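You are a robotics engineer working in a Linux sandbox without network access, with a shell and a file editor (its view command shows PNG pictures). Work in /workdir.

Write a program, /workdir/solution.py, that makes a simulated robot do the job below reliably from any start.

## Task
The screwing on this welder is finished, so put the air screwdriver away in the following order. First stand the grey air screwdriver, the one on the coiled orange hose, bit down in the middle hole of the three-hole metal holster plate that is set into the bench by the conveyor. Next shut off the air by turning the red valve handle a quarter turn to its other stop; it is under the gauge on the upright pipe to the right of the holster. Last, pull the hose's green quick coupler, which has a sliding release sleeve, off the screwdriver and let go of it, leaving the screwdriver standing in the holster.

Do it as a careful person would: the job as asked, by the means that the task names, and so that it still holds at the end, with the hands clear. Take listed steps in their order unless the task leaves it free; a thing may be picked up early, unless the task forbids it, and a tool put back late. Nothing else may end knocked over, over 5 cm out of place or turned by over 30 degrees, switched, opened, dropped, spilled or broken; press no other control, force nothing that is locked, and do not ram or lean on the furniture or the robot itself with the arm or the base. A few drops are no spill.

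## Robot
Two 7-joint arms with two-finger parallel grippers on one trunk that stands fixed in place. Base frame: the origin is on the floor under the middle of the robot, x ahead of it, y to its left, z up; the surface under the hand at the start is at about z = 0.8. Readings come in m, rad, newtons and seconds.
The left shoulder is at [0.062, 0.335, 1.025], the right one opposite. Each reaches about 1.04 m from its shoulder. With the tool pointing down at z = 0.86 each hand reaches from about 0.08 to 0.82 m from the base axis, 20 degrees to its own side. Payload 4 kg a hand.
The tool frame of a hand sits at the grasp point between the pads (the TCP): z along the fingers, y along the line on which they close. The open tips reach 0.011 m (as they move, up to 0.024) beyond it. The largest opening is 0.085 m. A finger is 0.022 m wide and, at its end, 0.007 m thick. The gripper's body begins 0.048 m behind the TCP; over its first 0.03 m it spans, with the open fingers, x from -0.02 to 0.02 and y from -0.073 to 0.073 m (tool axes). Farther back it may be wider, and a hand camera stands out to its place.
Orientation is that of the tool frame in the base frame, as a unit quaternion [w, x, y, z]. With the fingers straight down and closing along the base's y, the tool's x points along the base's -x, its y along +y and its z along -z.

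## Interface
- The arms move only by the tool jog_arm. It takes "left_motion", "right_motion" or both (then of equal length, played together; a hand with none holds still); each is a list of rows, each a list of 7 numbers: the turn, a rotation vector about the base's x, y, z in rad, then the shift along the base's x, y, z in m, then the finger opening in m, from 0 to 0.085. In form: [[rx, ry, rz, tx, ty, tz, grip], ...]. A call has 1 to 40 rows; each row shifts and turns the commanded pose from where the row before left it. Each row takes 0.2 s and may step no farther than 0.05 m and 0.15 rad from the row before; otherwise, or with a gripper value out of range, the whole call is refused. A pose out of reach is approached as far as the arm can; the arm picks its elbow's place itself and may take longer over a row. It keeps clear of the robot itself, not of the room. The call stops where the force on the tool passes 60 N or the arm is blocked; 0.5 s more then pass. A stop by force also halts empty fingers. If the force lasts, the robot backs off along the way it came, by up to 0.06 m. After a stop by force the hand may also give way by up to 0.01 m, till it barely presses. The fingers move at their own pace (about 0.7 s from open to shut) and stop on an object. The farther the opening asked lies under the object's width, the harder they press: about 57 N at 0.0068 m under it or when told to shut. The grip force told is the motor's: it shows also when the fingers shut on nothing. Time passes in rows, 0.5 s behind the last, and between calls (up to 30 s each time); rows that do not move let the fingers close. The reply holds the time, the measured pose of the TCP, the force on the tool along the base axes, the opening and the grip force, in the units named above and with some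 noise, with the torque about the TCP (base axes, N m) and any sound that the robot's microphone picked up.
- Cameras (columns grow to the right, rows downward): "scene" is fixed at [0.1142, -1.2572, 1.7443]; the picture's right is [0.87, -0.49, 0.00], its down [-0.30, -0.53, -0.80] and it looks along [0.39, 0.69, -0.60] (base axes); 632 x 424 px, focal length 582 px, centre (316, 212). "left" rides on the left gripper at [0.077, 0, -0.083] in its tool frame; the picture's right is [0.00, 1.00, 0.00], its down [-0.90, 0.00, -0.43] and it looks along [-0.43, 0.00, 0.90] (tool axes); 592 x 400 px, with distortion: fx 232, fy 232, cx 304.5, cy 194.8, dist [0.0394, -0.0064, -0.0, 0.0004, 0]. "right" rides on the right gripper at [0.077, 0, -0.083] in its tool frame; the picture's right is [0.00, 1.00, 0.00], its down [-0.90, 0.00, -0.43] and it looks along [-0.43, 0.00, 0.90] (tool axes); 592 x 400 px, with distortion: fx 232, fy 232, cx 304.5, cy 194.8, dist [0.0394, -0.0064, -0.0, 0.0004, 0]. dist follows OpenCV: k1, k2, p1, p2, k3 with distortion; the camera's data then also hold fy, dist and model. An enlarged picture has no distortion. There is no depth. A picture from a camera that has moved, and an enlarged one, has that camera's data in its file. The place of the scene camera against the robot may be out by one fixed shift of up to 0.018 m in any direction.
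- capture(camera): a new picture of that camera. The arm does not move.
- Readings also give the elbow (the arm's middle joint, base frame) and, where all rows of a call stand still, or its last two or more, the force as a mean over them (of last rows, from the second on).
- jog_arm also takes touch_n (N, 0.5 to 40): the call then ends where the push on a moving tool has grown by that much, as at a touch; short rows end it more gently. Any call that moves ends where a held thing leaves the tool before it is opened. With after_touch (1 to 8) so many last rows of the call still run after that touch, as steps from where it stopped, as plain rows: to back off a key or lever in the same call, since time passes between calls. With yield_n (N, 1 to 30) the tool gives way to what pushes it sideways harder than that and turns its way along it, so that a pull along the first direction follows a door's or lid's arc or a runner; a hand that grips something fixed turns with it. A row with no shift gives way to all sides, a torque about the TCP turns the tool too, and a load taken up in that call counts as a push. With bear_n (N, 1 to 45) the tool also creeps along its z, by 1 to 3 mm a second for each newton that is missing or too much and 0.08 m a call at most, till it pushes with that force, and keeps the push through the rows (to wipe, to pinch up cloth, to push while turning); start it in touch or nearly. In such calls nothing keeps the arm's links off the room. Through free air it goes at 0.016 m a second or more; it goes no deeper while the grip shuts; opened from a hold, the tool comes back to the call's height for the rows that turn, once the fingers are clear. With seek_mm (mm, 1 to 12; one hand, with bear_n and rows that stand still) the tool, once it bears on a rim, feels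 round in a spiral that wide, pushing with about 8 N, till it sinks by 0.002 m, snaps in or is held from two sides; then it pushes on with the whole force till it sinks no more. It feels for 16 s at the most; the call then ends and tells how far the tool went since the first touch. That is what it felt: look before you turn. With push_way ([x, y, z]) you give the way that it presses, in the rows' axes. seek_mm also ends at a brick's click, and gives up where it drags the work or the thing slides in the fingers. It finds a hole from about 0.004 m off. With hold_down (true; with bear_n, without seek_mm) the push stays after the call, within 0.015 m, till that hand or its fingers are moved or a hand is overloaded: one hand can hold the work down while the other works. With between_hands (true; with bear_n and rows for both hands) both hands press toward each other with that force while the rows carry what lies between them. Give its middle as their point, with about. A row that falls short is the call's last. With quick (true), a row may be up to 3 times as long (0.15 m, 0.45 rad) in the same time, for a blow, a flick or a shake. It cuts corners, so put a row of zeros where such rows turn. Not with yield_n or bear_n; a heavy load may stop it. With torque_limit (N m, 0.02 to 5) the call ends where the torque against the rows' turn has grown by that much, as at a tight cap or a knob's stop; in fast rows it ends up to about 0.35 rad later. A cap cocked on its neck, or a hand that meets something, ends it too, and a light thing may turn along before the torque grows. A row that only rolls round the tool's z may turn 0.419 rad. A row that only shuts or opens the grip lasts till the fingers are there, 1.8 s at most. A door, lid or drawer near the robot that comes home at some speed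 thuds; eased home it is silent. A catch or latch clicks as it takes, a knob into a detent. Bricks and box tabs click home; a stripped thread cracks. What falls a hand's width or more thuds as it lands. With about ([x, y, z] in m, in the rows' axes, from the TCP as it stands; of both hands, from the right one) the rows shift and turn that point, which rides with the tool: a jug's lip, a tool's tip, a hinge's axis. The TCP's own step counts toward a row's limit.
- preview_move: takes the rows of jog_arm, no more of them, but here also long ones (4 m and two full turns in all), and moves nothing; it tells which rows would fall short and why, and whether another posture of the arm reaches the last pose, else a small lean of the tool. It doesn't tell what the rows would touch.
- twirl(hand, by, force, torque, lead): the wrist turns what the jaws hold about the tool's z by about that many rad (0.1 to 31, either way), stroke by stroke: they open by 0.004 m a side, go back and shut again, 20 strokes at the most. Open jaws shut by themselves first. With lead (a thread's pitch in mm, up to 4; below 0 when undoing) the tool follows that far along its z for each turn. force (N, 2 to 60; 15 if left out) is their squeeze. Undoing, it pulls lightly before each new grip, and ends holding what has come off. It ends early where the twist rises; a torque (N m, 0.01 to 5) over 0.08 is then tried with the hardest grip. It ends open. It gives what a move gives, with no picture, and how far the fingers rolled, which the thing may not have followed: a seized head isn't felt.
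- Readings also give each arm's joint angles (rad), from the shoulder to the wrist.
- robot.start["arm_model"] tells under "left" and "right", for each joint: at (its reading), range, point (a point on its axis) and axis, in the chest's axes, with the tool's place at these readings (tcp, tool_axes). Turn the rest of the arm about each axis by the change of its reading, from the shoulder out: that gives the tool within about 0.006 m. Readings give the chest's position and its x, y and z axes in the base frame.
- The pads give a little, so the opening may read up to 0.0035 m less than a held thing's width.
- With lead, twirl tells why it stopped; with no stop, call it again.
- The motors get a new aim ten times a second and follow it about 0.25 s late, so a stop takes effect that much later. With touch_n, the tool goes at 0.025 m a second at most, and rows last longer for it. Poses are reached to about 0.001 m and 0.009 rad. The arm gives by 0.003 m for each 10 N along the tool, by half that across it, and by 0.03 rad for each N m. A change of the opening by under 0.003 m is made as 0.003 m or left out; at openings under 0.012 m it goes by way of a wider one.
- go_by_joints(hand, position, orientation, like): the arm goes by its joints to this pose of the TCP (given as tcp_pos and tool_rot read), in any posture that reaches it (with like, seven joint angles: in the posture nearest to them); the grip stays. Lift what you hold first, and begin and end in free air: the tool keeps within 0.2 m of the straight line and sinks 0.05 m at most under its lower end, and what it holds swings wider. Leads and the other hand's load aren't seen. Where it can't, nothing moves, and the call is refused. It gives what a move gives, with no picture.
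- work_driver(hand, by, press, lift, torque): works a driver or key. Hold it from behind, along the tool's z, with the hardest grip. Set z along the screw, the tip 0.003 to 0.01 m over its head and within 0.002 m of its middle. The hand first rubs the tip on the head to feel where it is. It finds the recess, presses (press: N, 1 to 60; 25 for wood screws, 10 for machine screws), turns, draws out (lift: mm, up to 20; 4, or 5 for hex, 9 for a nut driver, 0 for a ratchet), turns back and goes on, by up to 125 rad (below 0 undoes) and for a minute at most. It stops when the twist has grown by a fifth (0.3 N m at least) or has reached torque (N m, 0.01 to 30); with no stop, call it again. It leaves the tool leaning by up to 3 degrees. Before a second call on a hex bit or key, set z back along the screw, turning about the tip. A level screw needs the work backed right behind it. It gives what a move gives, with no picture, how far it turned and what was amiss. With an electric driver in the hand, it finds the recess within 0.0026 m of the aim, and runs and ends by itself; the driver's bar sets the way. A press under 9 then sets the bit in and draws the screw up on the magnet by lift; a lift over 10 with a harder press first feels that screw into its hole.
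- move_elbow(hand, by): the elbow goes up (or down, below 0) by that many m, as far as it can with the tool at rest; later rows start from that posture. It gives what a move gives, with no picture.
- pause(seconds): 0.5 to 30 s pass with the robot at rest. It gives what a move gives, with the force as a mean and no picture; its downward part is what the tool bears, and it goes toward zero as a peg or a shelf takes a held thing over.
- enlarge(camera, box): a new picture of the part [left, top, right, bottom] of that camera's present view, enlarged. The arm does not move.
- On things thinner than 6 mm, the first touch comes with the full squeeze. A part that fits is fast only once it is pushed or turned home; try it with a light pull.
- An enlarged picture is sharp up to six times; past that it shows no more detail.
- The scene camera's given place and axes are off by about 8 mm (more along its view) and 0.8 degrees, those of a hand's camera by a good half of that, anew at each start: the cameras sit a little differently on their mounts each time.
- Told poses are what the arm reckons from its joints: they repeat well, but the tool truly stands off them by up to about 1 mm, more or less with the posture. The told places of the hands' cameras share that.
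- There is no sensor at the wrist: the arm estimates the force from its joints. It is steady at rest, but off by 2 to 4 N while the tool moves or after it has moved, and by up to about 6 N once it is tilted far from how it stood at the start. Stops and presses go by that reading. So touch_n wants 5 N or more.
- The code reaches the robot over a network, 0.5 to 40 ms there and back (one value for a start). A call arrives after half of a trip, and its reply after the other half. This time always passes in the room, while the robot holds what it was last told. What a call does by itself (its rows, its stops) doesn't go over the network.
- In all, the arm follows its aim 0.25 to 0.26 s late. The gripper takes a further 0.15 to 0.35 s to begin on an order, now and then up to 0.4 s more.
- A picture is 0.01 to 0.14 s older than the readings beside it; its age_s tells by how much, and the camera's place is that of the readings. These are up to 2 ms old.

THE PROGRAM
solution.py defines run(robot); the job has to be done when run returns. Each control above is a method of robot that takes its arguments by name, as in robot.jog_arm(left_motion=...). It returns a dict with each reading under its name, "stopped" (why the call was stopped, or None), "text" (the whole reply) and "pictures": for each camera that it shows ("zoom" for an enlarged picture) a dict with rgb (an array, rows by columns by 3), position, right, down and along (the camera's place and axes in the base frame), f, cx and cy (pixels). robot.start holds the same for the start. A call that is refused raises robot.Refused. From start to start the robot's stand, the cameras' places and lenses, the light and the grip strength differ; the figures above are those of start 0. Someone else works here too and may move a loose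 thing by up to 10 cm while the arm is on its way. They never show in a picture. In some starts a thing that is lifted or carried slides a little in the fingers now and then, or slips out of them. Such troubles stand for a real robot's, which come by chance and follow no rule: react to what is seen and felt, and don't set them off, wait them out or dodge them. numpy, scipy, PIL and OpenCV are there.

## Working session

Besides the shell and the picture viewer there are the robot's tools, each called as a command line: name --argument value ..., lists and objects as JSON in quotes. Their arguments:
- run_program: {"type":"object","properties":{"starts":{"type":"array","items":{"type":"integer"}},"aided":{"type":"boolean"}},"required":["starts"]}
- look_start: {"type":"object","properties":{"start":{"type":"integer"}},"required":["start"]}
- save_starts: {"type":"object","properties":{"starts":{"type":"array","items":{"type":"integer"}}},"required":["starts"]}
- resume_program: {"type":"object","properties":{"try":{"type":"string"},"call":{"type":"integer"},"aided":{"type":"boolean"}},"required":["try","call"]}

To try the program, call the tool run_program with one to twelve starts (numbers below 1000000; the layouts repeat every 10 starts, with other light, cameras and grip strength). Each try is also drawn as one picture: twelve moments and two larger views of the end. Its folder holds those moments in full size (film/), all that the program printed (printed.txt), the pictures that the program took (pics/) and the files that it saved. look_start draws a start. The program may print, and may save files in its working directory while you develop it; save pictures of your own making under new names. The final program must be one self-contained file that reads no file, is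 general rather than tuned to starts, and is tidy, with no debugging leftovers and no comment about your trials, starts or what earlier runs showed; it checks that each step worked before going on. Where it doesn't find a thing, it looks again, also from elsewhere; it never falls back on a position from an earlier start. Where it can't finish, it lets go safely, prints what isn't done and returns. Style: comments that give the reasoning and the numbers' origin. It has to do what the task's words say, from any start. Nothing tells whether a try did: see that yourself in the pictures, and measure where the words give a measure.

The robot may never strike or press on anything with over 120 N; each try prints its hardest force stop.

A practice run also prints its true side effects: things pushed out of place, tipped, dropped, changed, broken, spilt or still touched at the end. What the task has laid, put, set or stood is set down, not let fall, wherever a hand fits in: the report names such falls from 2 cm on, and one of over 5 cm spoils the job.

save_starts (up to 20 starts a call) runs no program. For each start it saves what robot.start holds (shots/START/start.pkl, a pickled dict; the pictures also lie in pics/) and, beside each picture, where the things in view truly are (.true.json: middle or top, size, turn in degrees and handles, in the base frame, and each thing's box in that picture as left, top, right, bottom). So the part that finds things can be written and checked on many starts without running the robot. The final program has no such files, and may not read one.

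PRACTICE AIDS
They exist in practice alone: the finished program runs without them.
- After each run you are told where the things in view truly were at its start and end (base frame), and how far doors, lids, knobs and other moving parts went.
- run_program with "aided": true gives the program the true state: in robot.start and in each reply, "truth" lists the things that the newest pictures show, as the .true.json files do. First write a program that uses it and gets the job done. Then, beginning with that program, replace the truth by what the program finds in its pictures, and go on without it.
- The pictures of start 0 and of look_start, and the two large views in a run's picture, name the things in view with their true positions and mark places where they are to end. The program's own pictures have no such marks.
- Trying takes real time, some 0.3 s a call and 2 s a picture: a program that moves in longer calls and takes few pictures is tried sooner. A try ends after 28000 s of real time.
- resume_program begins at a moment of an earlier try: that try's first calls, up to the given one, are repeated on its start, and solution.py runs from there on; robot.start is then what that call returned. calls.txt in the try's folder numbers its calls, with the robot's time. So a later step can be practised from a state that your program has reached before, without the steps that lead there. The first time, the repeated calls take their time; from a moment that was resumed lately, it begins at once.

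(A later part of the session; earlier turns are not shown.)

```bash
cd /workdir; sed -E "s/holster_driver\///; s/'//g; s/ +/ /g; s/stopped in row [0-9]+ \((right|left) hand\): the force on the tool changed.*/TOUCH/; s/array//g" runs/013_start8/printed.txt | cut -c1-190
```

```text
1 survey/go_to_rest l 0.5000 0.2998 1.1801 |F -1 -0 -0 |w 0.0851 |j 0.5 0.4 0.7 1.1 -0.2 1.8 -3.0 
2 survey/go_to_rest/by_joints l 0.5002 0.3001 1.1805 |F -1 -2 0 |w 0.0851 |j -0.1 -0.1 0.3 2.0 2.2 -1.0 -1.7 
3 survey/go_to_rest r 0.4211 -0.3505 1.2204 |F 0 -2 -1 |w 0.0851 |j 0.1 0.1 0.1 1.1 -0.0 1.9 -3.1 
4 survey/go_to_rest/by_joints r 0.4203 -0.3498 1.2201 |F 0 -3 0 |w 0.0851 |j -0.1 -0.3 -0.0 1.7 -0.1 1.1 0.1 
5 survey/search r 0.4192 -0.3501 1.2197 |F 0 -2 -0 |w 0.0851 |j -0.1 -0.3 -0.0 1.7 -0.1 1.1 0.1 
 T [0.74, -0.131, 0.819] 23.0 90 None
8 survey/face r 0.5728 -0.4401 1.0301 |F 1 -2 -1 |w 0.0851 |j -0.2 0.5 0.1 1.3 -0.1 1.3 0.3 
 T [0.74, -0.131, 0.819] 23.0 90 None
11 survey/face r 0.4974 -0.3287 1.0397 |F 0 -3 -0 |w 0.0851 |j 0.7 0.1 0.4 1.9 0.5 0.9 -1.3 
 T [0.74, -0.131, 0.819] 23.0 90 None
14 survey/face r 0.6004 -0.3572 0.9992 |F -0 -4 -2 |w 0.0851 |j 0.9 0.8 0.6 1.6 0.9 1.1 -2.2 
 T [0.74, -0.131, 0.819] 23.0 90 [0.78, -0.213, 0.818]
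 > calibrate (([2. , 2.6, 6.9]), ([-0.15, 0.29, -0.05]), ([ 0.6248, -0.4447, 0.8013]), 4)
 > find_valve ((([ 0.5828, -0.6425, 0.936 ]), np.float64(0.0007418163165940874)), ([ 0.6255, -0.7008, 0.9389]))
Done: finding the holster and the valve.
17 pick_up/search r 0.4189 -0.3499 1.2203 |F 1 -3 -1 |w 0.0851 |j 1.2 -0.5 0.6 1.7 0.7 1.3 -0.6 
 T [0.74, -0.131, 0.819] 23.0 90 None
 > spot_driver (([ 0.7821, -0.2116, 0.818 ]), ([-0.4067, 0.9135, 0. ]))
20 pick_up/face r 0.6050 -0.1192 1.0626 |F 0 -2 -1 |w 0.0851 |j 1.1 0.5 0.9 1.4 -0.3 1.0 -0.4 
 T [0.74, -0.131, 0.819] 23.0 90 None
 > fit_driver (([ 0.7818, -0.2121, 0.8175]), ([-22.9, 52.5, -0.1]), [{o: 0.52, b: 0.43, s: 0.87, h: 1.0}, {o: 0.56, b: 0.45, s: 0.98, h: 1.0}])
23 pick_up r 0.7385 -0.2252 0.9224 |F -1 -1 1 |w 0.0543 |j 0.1 1.1 0.7 0.6 -0.9 1.7 -1.0 
 T [0.74, -0.131, 0.819] 23.0 90 [0.78, -0.213, 0.818]
 > fit_driver (([ 0.7813, -0.2129, 0.8178]), ([-22.7, 52.6, -0.2]), [{o: 0.51, b: 0.5, s: 1.0, h: 0.0}])
26 pick_up r 0.7521 -0.1717 0.8857 |F 1 -0 -0 |w 0.0543 |j 0.2 1.2 0.6 0.5 -1.0 1.6 -1.0 
27 pick_up r 0.7514 -0.1497 0.8290 |F -1 -0 -0 |w 0.0543 |j 0.3 1.2 0.7 0.6 -1.0 1.5 -1.0 
 T [0.74, -0.131, 0.819] 23.0 90 [0.78, -0.213, 0.818]
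 > fit_driver (([ 0.7811, -0.2116, 0.8163]), ([-23.1, 52.4, 1.4]), [{o: 0.48, b: 0.57, s: 0.98, h: 0.0}])
29 pick_up/set_grip r 0.7512 -0.1500 0.8291 |F -1 -0 -0 |w 0.0361 |j 0.3 1.2 0.7 0.6 -1.0 1.5 -1.0 
30 pick_up r 0.7424 -0.1544 0.8690 |F 0 -1 -7 |w 0.0361 |j 0.3 1.2 0.7 0.6 -1.0 1.5 -1.0 
31 pick_up r 0.7296 -0.2245 0.9291 |F 1 -0 -7 |w 0.0361 |j 0.2 1.1 0.7 0.6 -0.9 1.7 -0.9 
32 carry r 0.6649 -0.3007 1.0518 |F 2 -1 -8 |w 0.0361 |j 0.0 1.0 0.7 0.4 -0.9 2.0 -1.1 
33 carry r 0.6209 -0.4340 1.0255 |F -1 -3 -8 |w 0.0352 |j 1.1 1.2 1.5 1.7 -0.1 0.7 -1.3 
 T [0.62, -0.444, 1.001] 93.0 2 [0.626, -0.446, 1.092]
 > fit_driver (([ 0.6271, -0.4465, 1.0916]), ([ -1.2, 2.9, -57.2]), [{o: 0.48, b: 0.45, s: 0.99, h: 0.0}, {o: 0.43, b: 0.53, s: 0.0, h: 0.0}])
 > fit_driver (([ 0.6271, -0.4465, 1.0916]), ([ -1.2, 2.8, -57.2]), [{o: 0.48, b: 0.45, s: 0.99, h: 0.0}, {o: 0.43, b: 0.53, s: 0.0, h: 0.0}])
 > fit_driver (([ 0.627 , -0.4463, 1.0916]), ([ -1.2, 2.6, -57.2]), [{o: 0.48, b: 0.44, s: 0.99, h: 0.0}, {o: 0.43, b: 0.53, s: 0.0, h: 0.0}])
36 insert r 0.6197 -0.4361 1.0023 |F -0 -4 -6 |w 0.0352 |j 1.1 1.3 1.5 1.7 -0.1 0.6 -1.4 
 T [0.62, -0.447, 0.978] 93.0 1 [0.623, -0.445, 1.069]
 > fit_driver (([ 0.6251, -0.4467, 1.0685]), ([ 0.1, -0.4, -57.3]), [{o: 0.46, b: 0.4, s: 1.0, h: 0.0}, {o: 0.41, b: 0.48, s: 0.0, h: 0.0}])
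 > fit_driver (([ 0.625 , -0.4466, 1.0686]), ([ 0.1, -0.5, -57.3]), [{o: 0.47, b: 0.4, s: 1.0, h: 0.0}, {o: 0.41, b: 0.48, s: 0.0, h: 0.0}])
 > fit_driver (([ 0.625 , -0.4465, 1.0686]), ([ 0.1, -0.5, -57.3]), [{o: 0.46, b: 0.4, s: 1.0, h: 0.0}, {o: 0.41, b: 0.48, s: 0.0, h: 0.0}])
39 insert r 0.6190 -0.4343 1.0021 |F -1 -5 -7 |w 0.0352 |j 1.1 1.3 1.5 1.7 -0.1 0.6 -1.4 
 T [0.619, -0.445, 0.978] 93.0 1 [0.622, -0.443, 1.069]
 > fit_driver (([ 0.6243, -0.4438, 1.0686]), ([ 0.1, -0.6, -57.3]), [{o: 0.47, b: 0.42, s: 1.0, h: 0.0}, {o: 0.4, b: 0.48, s: 0.0, h: 0.0}])
 > fit_driver (([ 0.6243, -0.4438, 1.0686]), ([ 0.1, -0.6, -57.3]), [{o: 0.47, b: 0.42, s: 1.0, h: 0.0}, {o: 0.4, b: 0.48, s: 0.0, h: 0.0}])
 > fit_driver (([ 0.6242, -0.4438, 1.0686]), ([ 0.2, -0.6, -57.3]), [{o: 0.47, b: 0.42, s: 1.0, h: 0.0}, {o: 0.4, b: 0.47, s: 0.0, h: 0.0}])
42 insert r 0.6194 -0.4348 1.0027 |F -1 -4 -7 |w 0.0352 |j 1.1 1.3 1.5 1.7 -0.1 0.6 -1.3 
43 insert r 0.6198 -0.4347 0.8619 |F -1 -4 -5 |w 0.0352 |j 1.0 1.5 1.3 1.7 -0.2 0.5 -1.5 [TOUCH
44 insert/set_grip r 0.6188 -0.4349 0.8616 |F -2 -4 -2 |w 0.0605 |j 1.1 1.5 1.3 1.7 -0.2 0.5 -1.5 
45 insert r 0.5841 -0.3411 0.8919 |F -0 -4 -2 |w 0.0605 |j 1.2 1.5 1.4 1.7 -0.2 0.8 -1.5 
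 T [0.621, -0.443, 0.835] 64.0 0 [0.625, -0.445, 0.926]
 > fit_driver (([ 0.6253, -0.4445, 0.9268]), ([ 0.2, -0. , -57.3]), [{o: 0.47, b: 0.58, s: 0.99, h: 0.0}])
Done: standing the screwdriver in the holster.
48 shut_valve/go_to_rest r 0.4186 -0.3502 1.2197 |F 0 -5 -2 |w 0.0605 |j 1.7 1.0 2.0 1.8 0.2 1.0 -1.2 
49 shut_valve/go_to_rest/by_joints r 0.4198 -0.3499 1.2198 |F 0 -1 -1 |w 0.0605 |j -0.2 -0.3 -0.0 1.7 -0.1 1.1 0.1 
50 shut_valve/by_joints r 0.5030 -0.5525 1.1458 |F -0 -4 -2 |w 0.0605 |j -0.7 -0.0 -0.5 2.0 1.0 0.5 -1.3 
51 shut_valve/red_patch r 0.5030 -0.5525 1.1459 |F -0 -4 -2 |w 0.0851 |j -0.7 -0.0 -0.5 2.0 1.0 0.5 -1.3 
 T [0.621, -0.443, 0.835] 64.0 0 [0.625, -0.445, 0.926]
54 shut_valve r 0.5814 -0.5399 1.0327 |F -1 -4 -1 |w 0.0352 |j -0.3 0.6 -0.6 1.3 1.0 1.5 -1.9 
55 shut_valve r 0.5816 -0.6111 0.9485 |F 0 -0 -0 |w 0.0352 |j -0.5 0.7 -0.5 1.4 1.1 1.3 -2.0 
56 shut_valve/set_grip r 0.5806 -0.6110 0.9486 |F -2 0 -0 |w 0.0079 |j -0.5 0.7 -0.5 1.5 1.1 1.3 -2.0 
57 shut_valve r 0.5808 -0.6746 1.0180 |F -11 14 -9 |w 0.0079 |j -0.3 0.8 -0.3 1.5 1.5 1.4 -2.2 
58 shut_valve r 0.5809 -0.6746 1.0180 |F -3 0 -3 |w 0.0079 |j -0.3 0.8 -0.3 1.5 1.5 1.4 -2.2 [TOUCH
59 shut_valve r 0.5809 -0.6746 1.0180 |F -4 0 -3 |w 0.0079 |j -0.3 0.8 -0.3 1.5 1.5 1.4 -2.2 
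60 shut_valve/set_grip r 0.5809 -0.6746 1.0181 |F 0 -3 -1 |w 0.0352 |j -0.3 0.8 -0.3 1.5 1.5 1.4 -2.2 
61 shut_valve r 0.5030 -0.5525 1.1459 |F 0 -4 -2 |w 0.0356 |j -0.6 -0.0 -0.4 2.0 1.0 0.6 -1.3 
62 shut_valve/red_patch r 0.5030 -0.5529 1.1452 |F 0 -4 -2 |w 0.0851 |j -0.6 -0.0 -0.4 2.0 1.0 0.5 -1.3 
 T [0.621, -0.443, 0.835] 64.0 0 [0.625, -0.445, 0.926]
Done: shutting off the air.
65 uncouple/go_to_rest r 0.4196 -0.3512 1.2195 |F 0 -4 -1 |w 0.0851 |j -0.4 -0.3 -0.8 1.9 0.7 1.2 -1.4 
66 uncouple/go_to_rest/by_joints r 0.4200 -0.3498 1.2202 |F 1 -2 -2 |w 0.0851 |j -0.2 -0.3 -0.0 1.7 -0.1 1.1 0.1 
67 uncouple/grip_sleeve/face r 0.4466 -0.3968 1.0548 |F -0 -4 1 |w 0.0851 |j -0.4 -0.2 -0.2 2.2 0.1 0.4 -0.2 
 T [0.621, -0.443, 0.835] 64.0 0 [0.625, -0.445, 0.926]
 > fit_driver (([ 0.6259, -0.4451, 0.9271]), ([ -1.1, 0.2, -57.3]), [{o: 0.5, b: 0.64, s: 0.73, h: 1.0}])
70 uncouple/grip_sleeve r 0.5702 -0.4301 1.0096 |F 0 -3 -1 |w 0.0625 |j -0.4 0.2 -0.2 2.0 0.3 0.4 -0.3 
71 uncouple/grip_sleeve r 0.6191 -0.4438 0.9364 |F 0 -2 -0 |w 0.0625 |j -0.2 0.4 -0.1 1.9 0.4 0.2 -0.5 
72 uncouple/grip_sleeve/set_grip r 0.6191 -0.4439 0.9364 |F 0 -2 -0 |w 0.0249 |j -0.2 0.4 -0.1 1.9 0.4 0.2 -0.5 
73 uncouple/grip_sleeve r 0.6184 -0.4476 0.9369 |F -2 -1 -0 |w 0.0249 |j -1.1 0.7 -1.0 1.8 0.5 0.5 0.4 
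74 uncouple/hold_body/by_joints l 0.5349 -0.1450 1.0531 |F -2 1 -1 |w 0.0851 |j 0.5 0.5 -0.0 1.9 1.2 -0.7 -0.7 
75 uncouple/hold_body l 0.5957 -0.3500 0.8797 |F -2 -2 -1 |w 0.0563 |j 0.7 1.2 -0.0 1.2 0.9 -0.7 -0.5 
76 uncouple/hold_body l 0.6213 -0.4323 0.8562 |F -4 2 0 |w 0.0563 |j 0.8 1.4 -0.0 0.8 1.1 -0.5 -0.8 
77 uncouple/hold_body/set_grip l 0.6210 -0.4328 0.8561 |F -5 2 -0 |w 0.0361 |j 0.8 1.4 -0.0 0.8 1.1 -0.5 -0.8 
78 uncouple/hold_body l 0.6212 -0.4335 0.8562 |F -8 6 11 |w 0.0361 |j 0.8 1.4 -0.0 0.8 1.0 -0.6 -0.8 
79 uncouple/pull r 0.6189 -0.4488 0.9398 |F 4 -3 -11 |w 0.0249 |j -1.1 0.7 -1.0 1.8 0.4 0.5 0.4 
80 uncouple/pull r 0.6179 -0.4492 0.9413 |F 6 -3 -22 |w 0.0249 |j -1.1 0.7 -1.0 1.8 0.4 0.5 0.4 
81 uncouple/pull r 0.6178 -0.4498 0.9470 |F 6 -4 -24 |w 0.0249 |j -1.1 0.7 -1.0 1.7 0.4 0.5 0.4 
82 uncouple/pull r 0.6181 -0.4472 0.9695 |F -1 -1 -2 |w 0.0249 |j -1.1 0.7 -1.1 1.7 0.4 0.5 0.4 [heard: pop]
83 uncouple/pull r 0.6380 -0.4479 0.9975 |F -0 -3 -2 |w 0.0249 |j -1.1 0.7 -1.1 1.6 0.4 0.6 0.4 
84 uncouple/release_body l 0.6223 -0.4340 0.8550 |F -2 -2 2 |w 0.0356 |j 0.8 1.4 -0.0 0.8 1.0 -0.6 -0.8 
85 uncouple/release_body/set_grip l 0.6220 -0.4333 0.8542 |F -2 0 -1 |w 0.0561 |j 0.8 1.4 -0.0 0.8 1.0 -0.6 -0.8 
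86 uncouple/release_body l 0.5909 -0.3314 0.8812 |F -2 -2 -1 |w 0.0561 |j 0.7 1.1 -0.0 1.3 0.8 -0.8 -0.5 
87 uncouple/release_body l 0.5108 -0.0819 1.0805 |F -1 -2 0 |w 0.0561 |j 0.5 0.3 -0.0 2.1 0.9 -0.5 -0.6 
88 uncouple/release_body/go_to_rest l 0.4997 0.3001 1.1796 |F -3 -1 1 |w 0.0561 |j -0.3 0.1 0.4 1.9 1.9 -1.5 -1.1 
89 uncouple/release_body/go_to_rest/by_joints l 0.4999 0.3000 1.1800 |F -1 -1 0 |w 0.0561 |j -0.1 -0.1 0.3 2.0 2.2 -1.0 -1.6 
90 uncouple/lay_down r 0.7620 -0.1898 0.8847 |F 1 -1 -1 |w 0.0249 |j -0.0 1.2 -0.5 0.4 0.1 1.5 -1.3 
91 uncouple/lay_down r 0.7627 -0.1721 0.8285 |F 1 -2 -0 |w 0.0249 |j -0.0 1.3 -0.5 0.5 0.1 1.4 -1.3 [TOUCH
92 uncouple/lay_down/set_grip r 0.7605 -0.1714 0.8286 |F 2 -1 -0 |w 0.0583 |j -0.0 1.3 -0.5 0.5 0.1 1.4 -1.3 
93 uncouple/lay_down r 0.7248 -0.2232 0.9215 |F 1 -2 -0 |w 0.0583 |j -0.2 1.1 -0.5 0.7 0.1 1.4 -1.3 
94 uncouple/check_end/face r 0.5076 -0.2436 1.0121 |F -0 -4 -2 |w 0.0851 |j 0.6 0.5 -0.1 1.7 0.9 1.3 -2.2 
 T [0.621, -0.447, 0.835] 98.0 0 [0.764, -0.169, 0.813]
 T [0.621, -0.447, 0.835] 98.0 0 [0.764, -0.169, 0.813]
 > fit_driver (([ 0.6237, -0.4431, 0.9276]), ([ 0.7, -0.1, -57.3]), [{o: 0.36, b: 0.63, s: 0.0, h: 0.0}])
Done: pulling off the coupler.
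98 go_to_rest r 0.4182 -0.3491 1.2196 |F -1 -4 -2 |w 0.0851 |j 0.6 -0.0 -0.1 1.7 0.9 1.6 -1.7 
99 go_to_rest/by_joints r 0.4201 -0.3501 1.2199 |F -0 -3 -2 |w 0.0851 |j -0.2 -0.3 -0.0 1.7 -0.1 1.1 0.1 
 
```

```bash
cd /workdir; ls; wc -l main.py dev/hook.py; cat main.py
```

```text
dev
main.py
pics
runs
shots
solution.py
start0
  833 main.py
   36 dev/hook.py
  869 total
"""Put the air screwdriver away: holster it, shut the air valve, pull off the coupler.

The right hand does the work and all the looking. The left hand only holds the
screwdriver down while the coupler is pulled, since the pull is several times the
screwdriver's weight. Lengths are in m, angles in degrees, places in the base frame.
The sizes of the things were measured in enlarged pictures of them.
"""
import itertools

import cv2
import numpy as np
from scipy.optimize import least_squares
from scipy.spatial.transform import Rotation

UP = np.array([0.0, 0.0, 1.0])

# ---- The robot, from its description and its arm model.
BENCH = 0.80
OPEN = 0.085
RIGHT_SHOULDER = np.array([0.062, -0.335, 1.025])
WRIST_REACH = 0.725     # upper arm and forearm are 0.735 together; the elbow stays bent
HAND_LENGTH = 0.305     # from the wrist to the TCP
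CAMERA = np.array([0.077, 0.0, -0.083])     # in the tool frame
PINCH = 0.012           # a thing is held this far beyond the TCP, 0.009 short of the tips

# ---- The screwdriver, along its axis from the middle of the green sleeve to the bit.
GRIP_AT = 0.074         # on the plain body: near the balance, clear of the direction switch
SHOULDER = 0.126        # the body ends here and rests on the holster plate
NECK_END = 0.162        # the neck is 0.027 wide, in a hole of 0.031
TIP = 0.247
BODY_RADIUS = 0.018
# Its outline: stretches (from, to, radius) of boot, sleeve, body, neck, nose and bit,
# and rings (place, radius) where one material meets the next.
STRETCHES = [(-0.032, -0.019, 0.0115), (-0.012, 0.012, 0.0128), (0.025, 0.124, 0.0178),
             (0.133, 0.158, 0.0136), (0.177, 0.190, 0.0083), (0.197, 0.235, 0.0025)]
RINGS = [(-0.052, 0.006), (-0.0135, 0.0115), (0.0135, 0.012), (0.126, 0.0178),
         (0.160, 0.013), (0.192, 0.008)]
SIDES = np.array([(s, r) for a, b, r in STRETCHES
                  for s in np.linspace(a, b, int((b - a) / 0.006) + 2)])
# Grip readings that mean "held": the true widths, less what the pads give.
BODY_WIDTH = (0.032, 0.039)
SLEEVE_WIDTH = (0.022, 0.0275)
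LEVER_WIDTH = (0.004, 0.012)

# ---- The valve's lever, as radii from its pivot. The red part spans 0.026 to 0.096.
RED_MIDDLE = 0.061
LEVER_GRIP = 0.080

# Hue from, hue to, least saturation, least value; wide enough for a colour cast.
COLOURS = {'green': (120, 175, 0.30, 0.12), 'orange': (12, 38, 0.36, 0.55),
           'red': (-15, 10, 0.50, 0.30), 'brass': (33, 58, 0.50, 0.25)}

# Where the right hand searches from (place, azimuth, dip), well above the work.
LOOKOUTS = [((0.42, -0.35, 1.22), 0, 55), ((0.50, -0.20, 1.22), 10, 60),
            ((0.45, -0.45, 1.22), -30, 55), ((0.62, -0.30, 1.20), -10, 55),
            ((0.45, -0.30, 1.22), 0, 85)]


class Unfinished(Exception):
    """A step could not be done; the text says why."""


# ======================================================================== geometry

def unit(v):
    return np.asarray(v, float) / np.linalg.norm(v)


def level(v):
    """The horizontal direction of v."""
    return unit([v[0], v[1], 0.0])


def azimuth(v):
    return np.degrees(np.arctan2(v[1], v[0]))


def turned(axis, degrees):
    return Rotation.from_rotvec(unit(axis) * np.radians(degrees)).as_matrix()


def aim(az, dip):
    """The tool pointing to this azimuth and this far below level, its camera on top."""
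    az, dip = np.radians([az, dip])
    z = np.array([np.cos(az) * np.cos(dip), np.sin(az) * np.cos(dip), -np.sin(dip)])
    y = np.array([np.sin(az), -np.cos(az), 0.0])
    return np.column_stack([np.cross(y, z), y, z])


def pinching(point, rot, back=0.0):
    """The pose that has this point between the pads, or that much short of it."""
    return point - (PINCH + back) * rot[:, 2], rot


def from_above(point, axis):
    """How to reach a thing that lies along axis: tool orientation, and the way inward.

    The hand leans 20 degrees toward the hose. Once the screwdriver is upright, the
    hand then points 20 degrees down and its body stays off the bench. It also leans
    toward the robot, away from the work on the pallet, and more where reach needs it.
    """
    inward = level(np.cross(UP, axis))
    inward *= np.sign(inward @ (RIGHT_SHOULDER - point))
    upright = aim(azimuth(-axis), 110 + np.degrees(np.arcsin(axis[2])))
    for lean in range(8, 29, 4):
        rot = turned(np.cross(UP, inward), lean) @ upright
        wrist = point - (PINCH + HAND_LENGTH) * rot[:, 2]
        if np.linalg.norm(wrist - RIGHT_SHOULDER) < WRIST_REACH:
            return rot, inward
    raise Unfinished('the screwdriver lies out of reach')


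# ========================================================================== seeing

class View:
    """A picture and its camera, corrected by the mount's error (shift, then turn)."""

    def __init__(self, picture, mount):
        self.rgb = picture['rgb']
        self.told_pos = np.array(picture['position'], float)
        self.told_rot = np.column_stack([picture[k] for k in ('right', 'down', 'along')])
        self.f = picture['f']
        self.lens = np.array([[self.f, 0, picture['cx']],
                              [0, picture.get('fy', self.f), picture['cy']], [0, 0, 1.0]])
        self.dist = np.array(picture.get('dist', np.zeros(5)), float)
        self.correct(mount)

        rgb = self.rgb.astype(np.float32) / 255
        hue, sat, val = cv2.split(cv2.cvtColor(rgb, cv2.COLOR_RGB2HSV))
        self.mask = {name: (((hue - lo) % 360 < hi - lo) & (sat > s) & (val > v)).astype(np.uint8)
                     for name, (lo, hi, s, v) in COLOURS.items()}
        self.green, self.orange = (cv2.GaussianBlur(self.mask[name].astype(np.float32), (0, 0), 0.8)
                                   for name in ('green', 'orange'))
        # Colour counts double against brightness, which shadows change too.
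        self.lab = cv2.GaussianBlur(cv2.cvtColor(rgb, cv2.COLOR_RGB2Lab) * np.float32([1, 2, 2]),
                                    (0, 0), 0.8)

    def correct(self, mount):
        self.pos = self.told_pos + self.told_rot @ mount[:3]
        self.rot = self.told_rot @ Rotation.from_rotvec(mount[3:]).as_matrix()

    def pixels(self, points):
        d = (points - self.pos) @ self.rot
        xy = d[..., :2] / np.maximum(d[..., 2:], 1e-3)
        r2 = np.minimum((xy ** 2).sum(-1, keepdims=True), 4)
        xy = xy * (1 + self.dist[0] * r2 + self.dist[1] * r2 ** 2)
        return xy * self.lens.diagonal()[:2] + self.lens[:2, 2]

    def rays(self, pixels):
        xy = cv2.undistortPoints(np.array(pixels, float).reshape(-1, 1, 2), self.lens, self.dist)
        d = np.column_stack([xy[:, 0], np.ones(len(xy))]) @ self.rot.T
        return d / np.linalg.norm(d, axis=1, keepdims=True)

    def on_level(self, pixels, z):
        d = self.rays(pixels)
        return self.pos + d * ((z - self.pos[2]) / np.minimum(d[:, 2:], -1e-3))

    def scale(self, point):
        """Metres for each pixel at that point."""
        return (point - self.pos) @ self.rot[:, 2] / self.f

    def blobs(self, colour):
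        """The patches of that colour, each as its pixels."""
        mask = cv2.morphologyEx(self.mask[colour], cv2.MORPH_CLOSE, np.ones((3, 3)))
        count, labels, stats, _ = cv2.connectedComponentsWithStats(mask)
        return [np.argwhere(labels == k)[:, ::-1] for k in range(1, count)
                if stats[k, cv2.CC_STAT_AREA] >= 15]


def sample(image, pixels):
    pixels = pixels.astype(np.float32)
    return cv2.remap(image, pixels[..., 0], pixels[..., 1], cv2.INTER_LINEAR,
                     borderMode=cv2.BORDER_REPLICATE)


def triangulate(sightings):
    """The point nearest to the rays (view, pixel), and by how much they miss it."""
    across = [np.eye(3) - np.outer(d, d) for d in (v.rays(px)[0] for v, px in sightings)]
    origins = [v.pos for v, _ in sightings]
    point = np.linalg.lstsq(sum(across), sum(m @ o for m, o in zip(across, origins)), rcond=None)[0]
    return point, max(np.linalg.norm(m @ (point - o)) for m, o in zip(across, origins))


def find_holes(view):
    """The holster's holes: three dark discs, 0.031 wide and 0.0475 apart, in a row."""
    grey = cv2.GaussianBlur(view.rgb.mean(2).astype(np.float32), (0, 0), 0.6)
    rows = []
    for threshold in range(30, 200, 10):    # no single one suits every exposure
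        contours, _ = cv2.findContours((grey < threshold).astype(np.uint8),
                                       cv2.RETR_LIST, cv2.CHAIN_APPROX_NONE)
        discs = []
        for contour in contours:
            if not 12 <= len(contour) <= 600 or cv2.contourArea(contour, oriented=True) >= 0:
                continue    # a speck, something large, or light inside
            rim = view.on_level(contour[:, 0], BENCH)
            m = cv2.moments((1000 * rim[:, :2]).astype(np.float32))
            middle = np.array([m['m10'], m['m01'], 0]) / (1000 * max(m['m00'], 1)) + BENCH * UP
            radii = np.linalg.norm(rim - middle, axis=1)
            if 0.011 < radii.mean() < 0.019 and radii.std() < 0.09 * radii.mean():
                discs.append(middle)
        rows += [(a, m, b) for a, m, b in itertools.permutations(discs, 3)
                 if a[1] < b[1] and 0.08 < np.linalg.norm(b - a) < 0.115
                 and np.linalg.norm((a + b) / 2 - m) < 0.003]
    return np.median(rows, axis=0) if len(rows) >= 2 else None


def calibrate(sightings):
    """The mount's error and the holes, from sightings (view, holes) at several angles.

    The camera sits several mm off its told place, more than the holster's play. Only
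    the right correction makes the rays from all sides meet in the same three points.
    """
    seen = [(view, view.pixels(holes)) for view, holes in sightings]

    def errors(x):
        holes = x[6:].reshape(3, 3)
        out = [x[:3] / 0.008, x[3:6] / 0.008]       # the told size of the mount's error
        for view, pixels in seen:
            view.correct(x[:6])
            out.append((view.pixels(holes) - pixels).ravel() * view.scale(holes[1]) / 0.0005)
        return np.concatenate(out)

    x = least_squares(errors, np.r_[np.zeros(6), sightings[0][1].ravel()], x_scale=0.01).x
    return x[:6], x[6:].reshape(3, 3)


def evidence(view, sleeves, axes, gap=0.001):
    """How well the picture shows the screwdriver in each of these poses, 0 to 1 each.

    outline and body: the colour steps across its whole outline, and across that of the
    body alone, taken gap to either side. sleeve: green there, but not beside it.
    hose: orange behind the boot.
    """
    toward = view.pos - sleeves
    toward -= axes * (toward * axes).sum(1, keepdims=True)
    distance = np.linalg.norm(toward, axis=1, keepdims=True)
    front = (toward / distance)[:, None]
    side = np.cross(axes[:, None], front)

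    def surface(along, radius, angle):      # angle 0 faces the camera
        along, radius, angle = (np.asarray(x, float)[..., None] for x in (along, radius, angle))
        return (sleeves[:, None] + along * axes[:, None]
                + radius * (np.cos(angle) * front + np.sin(angle) * side))

    def share(image, *where):
        return sample(image, view.pixels(surface(*where))).mean(1)

    s, r = np.tile(SIDES, (2, 1)).T
    limb = np.arccos(np.minimum(r / distance, 1)) * np.repeat([1, -1], len(SIDES))
    ring_s, ring_r = np.repeat(RINGS, 5, axis=0).T
    around = np.tile(np.linspace(-0.9, 0.9, 5), len(RINGS))
    points = np.hstack([surface(s, r, limb), surface(ring_s, ring_r, around)])
    beyond = np.hstack([surface(s, r + 1e-4, limb), surface(ring_s + 1e-4, ring_r, around)])
    pixels = view.pixels(points)
    across = view.pixels(beyond) - pixels
    length = np.maximum(gap * view.f / np.linalg.norm(points - view.pos, axis=2), 1)
    across *= (length / (np.linalg.norm(across, axis=2) + 1e-9))[..., None]
    step = np.linalg.norm(sample(view.lab, pixels + across) - sample(view.lab, pixels - across), axis=2)
    step = step / (step + 12)       # levels off, so that no glint outweighs a whole edge

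    along, angle = np.mgrid[-0.011:0.011:5j, -1:1:5j].reshape(2, -1)
    return {'outline': step.mean(1),
            'body': step[:, np.flatnonzero(r > 0.017)].mean(1),
            'sleeve': (share(view.green, along, 0.0128, angle)
                       - share(view.green, [-0.025, -0.019, 0.019, 0.03], [0.0115, 0.011, 0.0065, 0.0175], 0)),
            'hose': share(view.orange, [-0.056, -0.060, -0.064], 0.003, 0)}


def likeness(view, sleeves, axes, gap):
    e = evidence(view, sleeves, axes, gap)
    return e['outline'] + 0.3 * e['sleeve'] + 0.1 * e['hose']


def spot_driver(view):
    """The lying screwdriver, roughly (sleeve, axis): the best of all sleeve-sized green
    patches, each tried in every direction. Other green things score under 0.6."""
    turns = np.radians(np.arange(0, 360, 3))
    axes = np.column_stack([np.cos(turns), np.sin(turns), np.zeros(len(turns))])
    best, found = 0.65, None
    for blob in view.blobs('green'):
        sleeve = view.on_level(blob.mean(0), BENCH + BODY_RADIUS)[0]
        if 0.012 < np.sqrt(len(blob)) * view.scale(sleeve) < 0.04:
            scores = likeness(view, np.tile(sleeve, (len(axes), 1)), axes, 0.004)
            if scores.max() > best:
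                best, found = scores.max(), (sleeve, axes[scores.argmax()])
    return found


def fit_driver(views, sleeve, axis, spread, lean, known=()):
    """Refine the screwdriver's pose (sleeve, axis), which may be off by spread and lean.

    Poses are drawn at random, and the draw is narrowed round the best tenth, coarse to
    fine. known lists (along, point, direction): that place on the axis should lie
    level with the point in that direction. It settles the depth that one view leaves
    open, and gives way where the pictures clearly say otherwise.
    """
    first = unit(np.cross(axis, np.eye(3)[np.abs(axis).argmin()]))
    sideways = np.array([first, np.cross(axis, first)])

    def poses(x):       # turned about the middle, so shift and turn are nearly independent
        axes = axis + x[:, 3:] @ sideways
        axes /= np.linalg.norm(axes, axis=1, keepdims=True)
        return sleeve + 0.1 * (axis - axes) + x[:, :3], axes

    random = np.random.default_rng(0)
    mean, cov = np.zeros(5), np.diag(np.square([spread] * 3 + [np.radians(lean)] * 2))
    for gap in np.geomspace(0.6 * spread, 0.0007, 16):
        x = random.multivariate_normal(mean, cov, 400)
        sleeves, axes = poses(x)
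        score = np.mean([likeness(view, sleeves, axes, gap) for view in views], axis=0)
        for along, point, direction in known:
            off = (sleeves + along * axes - point) @ direction
            score -= 0.04 * off ** 2 / (off ** 2 + 0.005 ** 2)
        best = x[np.argsort(-score)[:40]]
        mean, cov = best.mean(0), 0.7 * np.cov(best.T) + 0.3 * cov
    sleeves, axes = poses(mean[None])
    return sleeves[0], axes[0]


def shows_driver(view, sleeve, axis):
< truncated lines 332-538 >
...om_above(middle, axis)
        arm.through(pinching(middle + 0.03 * (inward - axis), rot, 0.10), grip=0.054)
        found = look_again(self.close_up(sleeve + 0.05 * axis, 0.16))
        if found is None:
            return False
        sleeve, axis = found
        middle = sleeve + GRIP_AT * axis
        rot, inward = from_above(middle, axis)
        arm.through(pinching(middle, rot, 0.06))
        arm.through(pinching(middle, rot), step=0.01, touch_n=10)
        if np.linalg.norm(arm.pos - pinching(middle, rot)[0]) > 0.008 or look_again(self.picture()) is None:
            return False
        arm.set_grip(0)
        if not arm.holds(BODY_WIDTH):
            arm.set_grip(0.054)
            return False
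        self.bed = self.bed or (sleeve, axis)
        # Straight up first, then away from the welder and from what lies at the bit.
        return (arm.shift(0.04 * UP + 0.01 * inward, step=0.01)
                and arm.shift(0.06 * (UP - level(axis)) + 0.04 * inward, step=0.025))

    def carry(self):
        """Bring it over the hole. It is turned upright only when high, because the bit
        then hangs 0.173 under the grip."""
        arm = self.right
        high = self.hole + [0.04, 0.145, 0.25]
        # From azimuth -70 the arm's wrist is clear of both the welder and the spare parts.
        arm.through((high, arm.rot), (high, aim(-70, 110)), step=0.025, turn=0.08)
        if arm.holds(BODY_WIDTH):
            arm.through(pinching(self.hole + 0.22 * UP, aim(-70, 20)), step=0.025, turn=0.08)
        return arm.holds(BODY_WIDTH)

    def in_hand(self):
        """The held screwdriver's pose (sleeve, axis) by sight, or None. The hose pivots it
        between the pads and it may slide, so its pose at the grip no longer holds."""
        pos, rot = self.right.measured()
        whole = self.picture()
        axis = rot @ aim(0, 20).T @ -UP
        middle = pos + PINCH * rot[:, 2]
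        views = [whole, self.close_up(middle + 0.06 * axis, 0.08, whole)]
        fits = [fit_driver(views, middle - (GRIP_AT - slid) * axis, axis, 0.005, 5)
                for slid in (0, 0.012, 0.024)]
        found = max(fits, key=lambda f: sum(likeness(v, f[0][None], f[1][None], 0.001)[0] for v in views))
        return found if shows_driver(whole, *found) else None

    def insert(self):
        """Line the neck up with the hole, lower it until the shoulder rests, and let go."""
        arm = self.right
        for _ in range(4):
            for _ in range(3):
                found = self.in_hand() if arm.holds(BODY_WIDTH) else None
                if found is None:
                    return False
                sleeve, axis = found
                pos, rot = arm.measured()
                # Only the pivoting between the pads is undone, and never so far that the
                # hand would dip under 12 degrees and meet the bench.
                lean = np.degrees(np.arcsin(np.cross(axis, -UP) @ rot[:, 1]))
                lean = min(lean, np.degrees(np.arcsin(-rot[2, 2])) - 12)
                righting = turned(rot[:, 1], lean)
                neck = sleeve + NECK_END * axis
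                target = self.hole + (TIP - NECK_END + 0.02) * UP
                arm.through((target + righting @ (pos - neck), righting @ rot), step=0.015, turn=0.04)
                if np.linalg.norm((target - neck)[:2]) < 0.002 and abs(lean) < 2:
                    break
            above = arm.pos
            seated = above - (TIP - SHOULDER + 0.02) * UP
            arm.through((seated - 0.01 * UP, arm.rot), step=0.01, touch_n=8)
            # A neck caught on the rim stands 0.036 too high, a nose 0.066.
            if arm.holds(BODY_WIDTH) and 0.018 < arm.pos[2] - seated[2] < 0.08:
                arm.jog([np.zeros(6)] * 3, bear_n=10, seek_mm=6, push_way=[0, 0, -1])
                arm.settle()
            if arm.pos[2] - seated[2] < 0.018 or not arm.holds(BODY_WIDTH):
                arm.set_grip(0.06)
                arm.shift(0.03 * UP - 0.10 * level(arm.rot[:, 2]))
                return True
            arm.shift((above - arm.pos)[2] * UP, step=0.02)
        return False

    def in_holster(self, view):
        """The pose (sleeve, axis) that fits best for a screwdriver seated in the hole."""
        return fit_driver([view], self.hole + SHOULDER * UP, -UP, 0.004, 3,
                          [(SHOULDER, self.hole, way) for way in np.eye(3)])

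    def standing(self):
        """The sleeve's place if the coupled screwdriver is seen seated, or None."""
        middle = self.hole + 0.09 * UP
        for again in (False, True):
            if again:
                self.face(middle, -60, 35, 0.33)
            view = self.close_up(middle, 0.14)
            sleeve, axis = self.in_holster(view)
            if shows_driver(view, sleeve, axis) and np.linalg.norm(sleeve + SHOULDER * axis - self.hole) < 0.012:
                return sleeve
        return None

    # ---- Step 2: the valve is shut

    def shut_valve(self):
        arm = self.right
        sightings, brass = self.valve
        red, _ = triangulate(sightings)
        # From over the lever, 0.15 away from the pipe; the elbow stays out to the right.
        lookout = red + [-0.08, 0.09, 0.21], aim(-45, 35)
        arm.go_to_rest()
        arm.by_joints(*lookout, [-0.4, 0.3, 0, 1.7, 0.5, 0.8, -0.5])
        view, blob = self.red_patch(red)
        red, _ = triangulate(sightings + [(view, blob.mean(0))])
        patch = view.on_level(blob, red[2])
        outward = level(np.linalg.eigh(np.cov(patch.T))[1][:, -1])
        outward *= np.sign(outward @ (red - brass))
        pivot = red - RED_MIDDLE * outward

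        def on_arc(radius, angle):      # 0: level, across the pipe; 90: up along the pipe
            return pivot + radius * (np.cos(np.radians(angle)) * outward + np.sin(np.radians(angle)) * UP)

        def on_lever(angle, back=0.0):
            # The pads pinch its flat faces and slip round on them. The hand begins steep,
            # to clear the screwdriver, and ends flat, to fit under the gauge.
            return pinching(on_arc(LEVER_GRIP, angle), aim(azimuth(-outward), 50 - angle / 3), back)

        angle = 0
        for _ in range(3):
            arm.through(on_lever(angle, 0.11), grip=0.035)
            arm.through(on_lever(angle), step=0.02, touch_n=10)
            arm.set_grip(0)
            if arm.holds(LEVER_WIDTH) and arm.through(*map(on_lever, np.linspace(angle, 90, 19))):
                # The arm lags under the friction, so it goes on until it feels the stop.
                arm.shift(-0.025 * outward, step=0.003, touch_n=12)
            arm.through(arm.measured())     # unloaded, the hand doesn't jump as it opens
            arm.set_grip(0.035)
            arm.through((arm.pos - 0.11 * arm.rot[:, 2], arm.rot), lookout)

            view, blob = self.red_patch(on_arc(RED_MIDDLE, 60))
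            angles = np.arange(0, 101)
            arc = view.pixels(np.array([on_arc(RED_MIDDLE, a) for a in angles]))
            angle = angles[np.linalg.norm(arc - blob.mean(0), axis=1).argmin()]
            if angle > 82:      # the sight is good to about 5 degrees
                return
        raise Unfinished(f'the valve turned only {angle} degrees')

    def red_patch(self, near):
        """A close view, and the lever's pixels in it: the red patch nearest to that place."""
        for offset in (np.zeros(3), np.array([-0.03, 0.03, 0.02])):
            self.right.shift(offset, grip=OPEN)
            view = self.close_up(near, 0.13)
            blobs = [b for b in view.blobs('red') if 0.012 < np.sqrt(len(b)) * view.scale(near) < 0.05]
            if blobs:
                return view, min(blobs, key=lambda b: np.linalg.norm(b.mean(0) - view.pixels(near)))
        raise Unfinished('the valve lever is not to be seen')

    # ---- Step 3: the coupler comes off

    def uncouple(self):
        # The screwdriver's wire hook stands beside the sleeve, wherever the hose has
        # twisted it to. A finger that lands on it shows in the width: try from elsewhere.
        for az in (-15, 22, -50, -15):
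            self.right.go_to_rest()
            if self.grip_sleeve(az):
                freed = self.hold_body() and self.pull()
                self.release_body()
                if freed:
                    self.lay_down()
                    return self.check_end()
            self.right.set_grip(0.062)
            self.right.shift(-0.10 * self.right.rot[:, 2])
        raise Unfinished('the coupler would not come off')

    def grip_sleeve(self, az):
        """Grip it steeply: a level hand's wrist is too weak for the pull."""
        arm = self.right
        self.face(self.hole + 0.09 * UP, az, 50, 0.33)
        sleeve = self.standing()
        if sleeve is None:
            raise Unfinished('the screwdriver no longer stands in the holster')
        arm.through(pinching(sleeve, aim(az, 55), 0.09), grip=0.062)
        arm.through(pinching(sleeve, aim(az, 55)), step=0.02, touch_n=10)
        arm.set_grip(0)
        if arm.holds(SLEEVE_WIDTH):
            # Swing round to make room for the left hand; the screwdriver turns along.
            upright = self.hole + SHOULDER * UP
            arm.through(*(pinching(upright, aim(a, 55)) for a in np.linspace(az, 22, 6)), turn=0.06)
        return arm.holds(SLEEVE_WIDTH)

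    def hold_body(self):
        """The left hand holds the body between the bench and the switch, and presses down."""
        arm = self.left
        body = self.hole + (SHOULDER - GRIP_AT) * UP
        # As far round from the right hand as the left arm reaches, and as flat as the
        # bench allows. In this posture the pull hardly loads its weak wrist joints.
        rot = aim(-73, 15)
        arm.by_joints(body + [-0.09, 0.30, 0.20], aim(-70, 20), [0.5, 0.9, 0, 1.5, 1.3, -0.45, -1.1])
        arm.through(pinching(body, rot, 0.09), grip=0.056)
        arm.through(pinching(body, rot), step=0.02, touch_n=10)
        if np.linalg.norm(arm.pos - pinching(body, rot)[0]) > 0.012:
            return False
        arm.set_grip(0)
        return arm.holds(BODY_WIDTH) and arm.shift(-0.015 * UP, step=0.005)

    def pull(self):
        """Lift the sleeve: it slides back, unlocks, and takes the coupler with it."""
        arm = self.right
        height = arm.read('tcp_pos')[2]
        for _ in range(10):     # the two arms give about 1.5 mm for each N, up to 40 N
            arm.shift(0.008 * UP, step=0.004)
            popped = 'pop' in self.reply['text']
            if popped or not (arm.holds(SLEEVE_WIDTH) and self.left.holds(BODY_WIDTH)):
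                break
            # Without the sound, the sign is a hand that has risen and feels no more pull.
            popped = arm.read('tcp_pos')[2] > height + 0.035 and arm.read('contact_force')[2] > -5
            if popped:
                break
        if popped:
            arm.through((np.r_[arm.pos[:2] + [0.02, 0], height + 0.06], arm.rot))
        else:
            arm.through((np.r_[arm.pos[:2], height], arm.rot), step=0.01)
        return popped

    def release_body(self):
        arm = self.left
        arm.through(arm.measured(), step=0.005)
        arm.set_grip(0.056)
        arm.shift(-0.11 * arm.rot[:, 2])
        arm.through((arm.pos + [-0.08, 0.25, 0.2], aim(-55, 25)))
        arm.go_to_rest()

    def lay_down(self):
        """Lay the coupler where the screwdriver lay, pointing the same way.

        The hose is slack and untwisted there. Let go in the air, the coupler would fall
        and swing, or the hose would wedge it across the open fingers.
        """
        arm = self.right
        sleeve, axis = self.bed
        place = sleeve + 0.054 * axis       # far enough in for its boot to lie on the pallet
        rot, inward = from_above(place, axis)
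        arm.through((place + [-0.03, -0.12, 0.18], aim(-20, 70)),
                    pinching(place + 0.02 * inward - 0.03 * axis, rot, 0.10), pinching(place, rot, 0.06))
        if arm.holds(SLEEVE_WIDTH):
            arm.through(pinching(place - 0.01 * UP, rot), step=0.02, touch_n=8)
        arm.set_grip(0.058)
        arm.shift(0.04 * inward - 0.10 * rot[:, 2])

    def hose_on_hand(self):
        """The 0.01 hose looks over 15 pixels wide only within 0.15 of the camera."""
        return cv2.erode(self.picture().mask['orange'], np.ones((15, 15))).any()

    def check_end(self):
        arm = self.right
        middle = self.hole + 0.06 * UP
        for roll in (60, -60, None):
            self.face(middle, -60, 40, 0.36)
            if not self.hose_on_hand():
                break
            if roll is None:
                raise Unfinished('the hose still hangs on the hand')
            # Over the place where it is to lie, let it slide off the wide open fingers.
            over = self.bed[0] + [-0.03, -0.08, 0.14]
            arm.through((over, aim(-30, 90)), (over, aim(roll - 30, 90)))
        for again in (False, True):
            if again:
                self.face(middle, -20, 50, 0.36)
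            view = self.close_up(middle, 0.14)
            sleeve, axis = self.in_holster(view)
            e = evidence(view, sleeve[None], axis[None])
            if e['body'][0] > 0.3 and e['sleeve'][0] < 0.3:
                return
        raise Unfinished('the screwdriver is not seen standing bare in the holster')

    # ---- Giving up

    def let_go(self):
        """Set down what the right hand carries, open it, and take it away."""
        arm = self.right
        if arm.holds(BODY_WIDTH) and self.bed is not None:
            sleeve, axis = self.bed
            middle = sleeve + GRIP_AT * axis
            rot, inward = from_above(middle, axis)
            if arm.rot[2, 2] > -0.8:    # held upright: lay it over where the bit has room
                arm.through((np.r_[arm.pos[:2], self.hole[2] + 0.25], arm.rot),
                            (self.hole + [0.04, 0.145, 0.25], rot), step=0.025, turn=0.08)
            arm.through(pinching(middle + 0.05 * inward - 0.06 * axis, rot, 0.10),
                        pinching(middle, rot, 0.04), step=0.025)
            arm.through(pinching(middle - 0.005 * UP, rot), step=0.01, touch_n=8)
        arm.set_grip(0.056)
        if arm.pos[2] < BENCH + 0.25:
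            arm.shift(-0.10 * arm.rot[:, 2])
        arm.go_to_rest()


def run(robot):
    job = Job(robot)
    steps = [('finding the holster and the valve', job.survey),
             ('standing the screwdriver in the holster', job.holster_driver),
             ('shutting off the air', job.shut_valve),
             ('pulling off the coupler', job.uncouple)]
    for done, (name, step) in enumerate(steps):
        try:
            step()
        except (Unfinished, robot.Refused) as trouble:
            print(f'Stopped: {trouble}. Not done: {"; ".join(name for name, _ in steps[done:])}.')
            if job.left.grip == 0:
                job.release_body()
            job.let_go()
            return
        print(f'Done: {name}.')
    job.right.go_to_rest()
```

```bash
cd /workdir; cat dev/hook.py; ls runs
```

```text
# ---- development logging
import inspect as _ins
np.set_printoptions(precision=4, suppress=True, linewidth=200)
def _who():
    return '/'.join(f.function for f in _ins.stack()[2:8][::-1] if f.function not in ('run', '_run', 'jog', 'through', 'shift', '<lambda>', 'step', '<module>', 'call', '<listcomp>', '<genexpr>') and 'solution' in f.filename)
class _Proxy:
    def __init__(s, r): s.r = r; s.start = r.start; s.Refused = r.Refused; s.n = 0
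    def __getattr__(s, k):
        def call(**kw):
            s.n += 1
            try: L = getattr(s.r, k)(**kw)
            except s.r.Refused as e: print(s.n, 'REFUSED', k, _who(), e); raise
            if k in ('capture', 'enlarge'):
                T = {t['name']: t for t in L.get('truth') or []}
                if k == 'capture' and 'air screwdriver' in T: print('      T', T['air screwdriver']['centre'], T['air screwdriver']['yaw'], T['air screwdriver']['tilt'], T.get('coupler sleeve', {}).get('centre'))
                return L
            h = kw.get('hand') or ('left' if 'left_motion' in kw else 'right')
            f = lambda key, n: ' '.join('%.*f' % (n, v) for v in np.atleast_1d(L[h + '_' + key]))
            ex = [l[:110] for l in L['text'].split('\n') if not l.startswith(('time', 'left_', 'right_', 'chest')) and 'allow a turn' not in l]
            print(s.n, _who(), h[0], f('tcp_pos', 4), '|F', f('contact_force', 0), '|w', f('grip_width', 4), '|j', f('joint angles', 1), ex or '')
            return L
        return call
def _wrap(name, show):
    fn = globals()[name]
    def g(*a, **k):
        out = fn(*a, **k); print('    >', name, show(out, *a)); return out
    globals()[name] = g
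_wrap('calibrate', lambda o, s: ((o[0][:3] * 1000).round(1), np.degrees(o[0][3:]).round(2), o[1][1], len(s)))
_wrap('spot_driver', lambda o, v: o)
_wrap('find_valve', lambda o, v: o and (triangulate(o[0]), o[1]))
_wrap('fit_driver', lambda o, vs, *a: (o[0], np.degrees(o[1]).round(1), [{k[0]: round(float(x[0]), 2) for k, x in evidence(v, o[0][None], o[1][None]).items()} for v in vs]))
_run = run
def run(robot):
    _run(_Proxy(robot)); print(' ' * 3000)
002_start0
003_start0
004_start0
005_start0
006_start0
007_start0
008_start0
009_start0
010_start0
011_start1
012_start2
012_start3
012_start4
012_start5
012_start6
012_start7
013_start8
```

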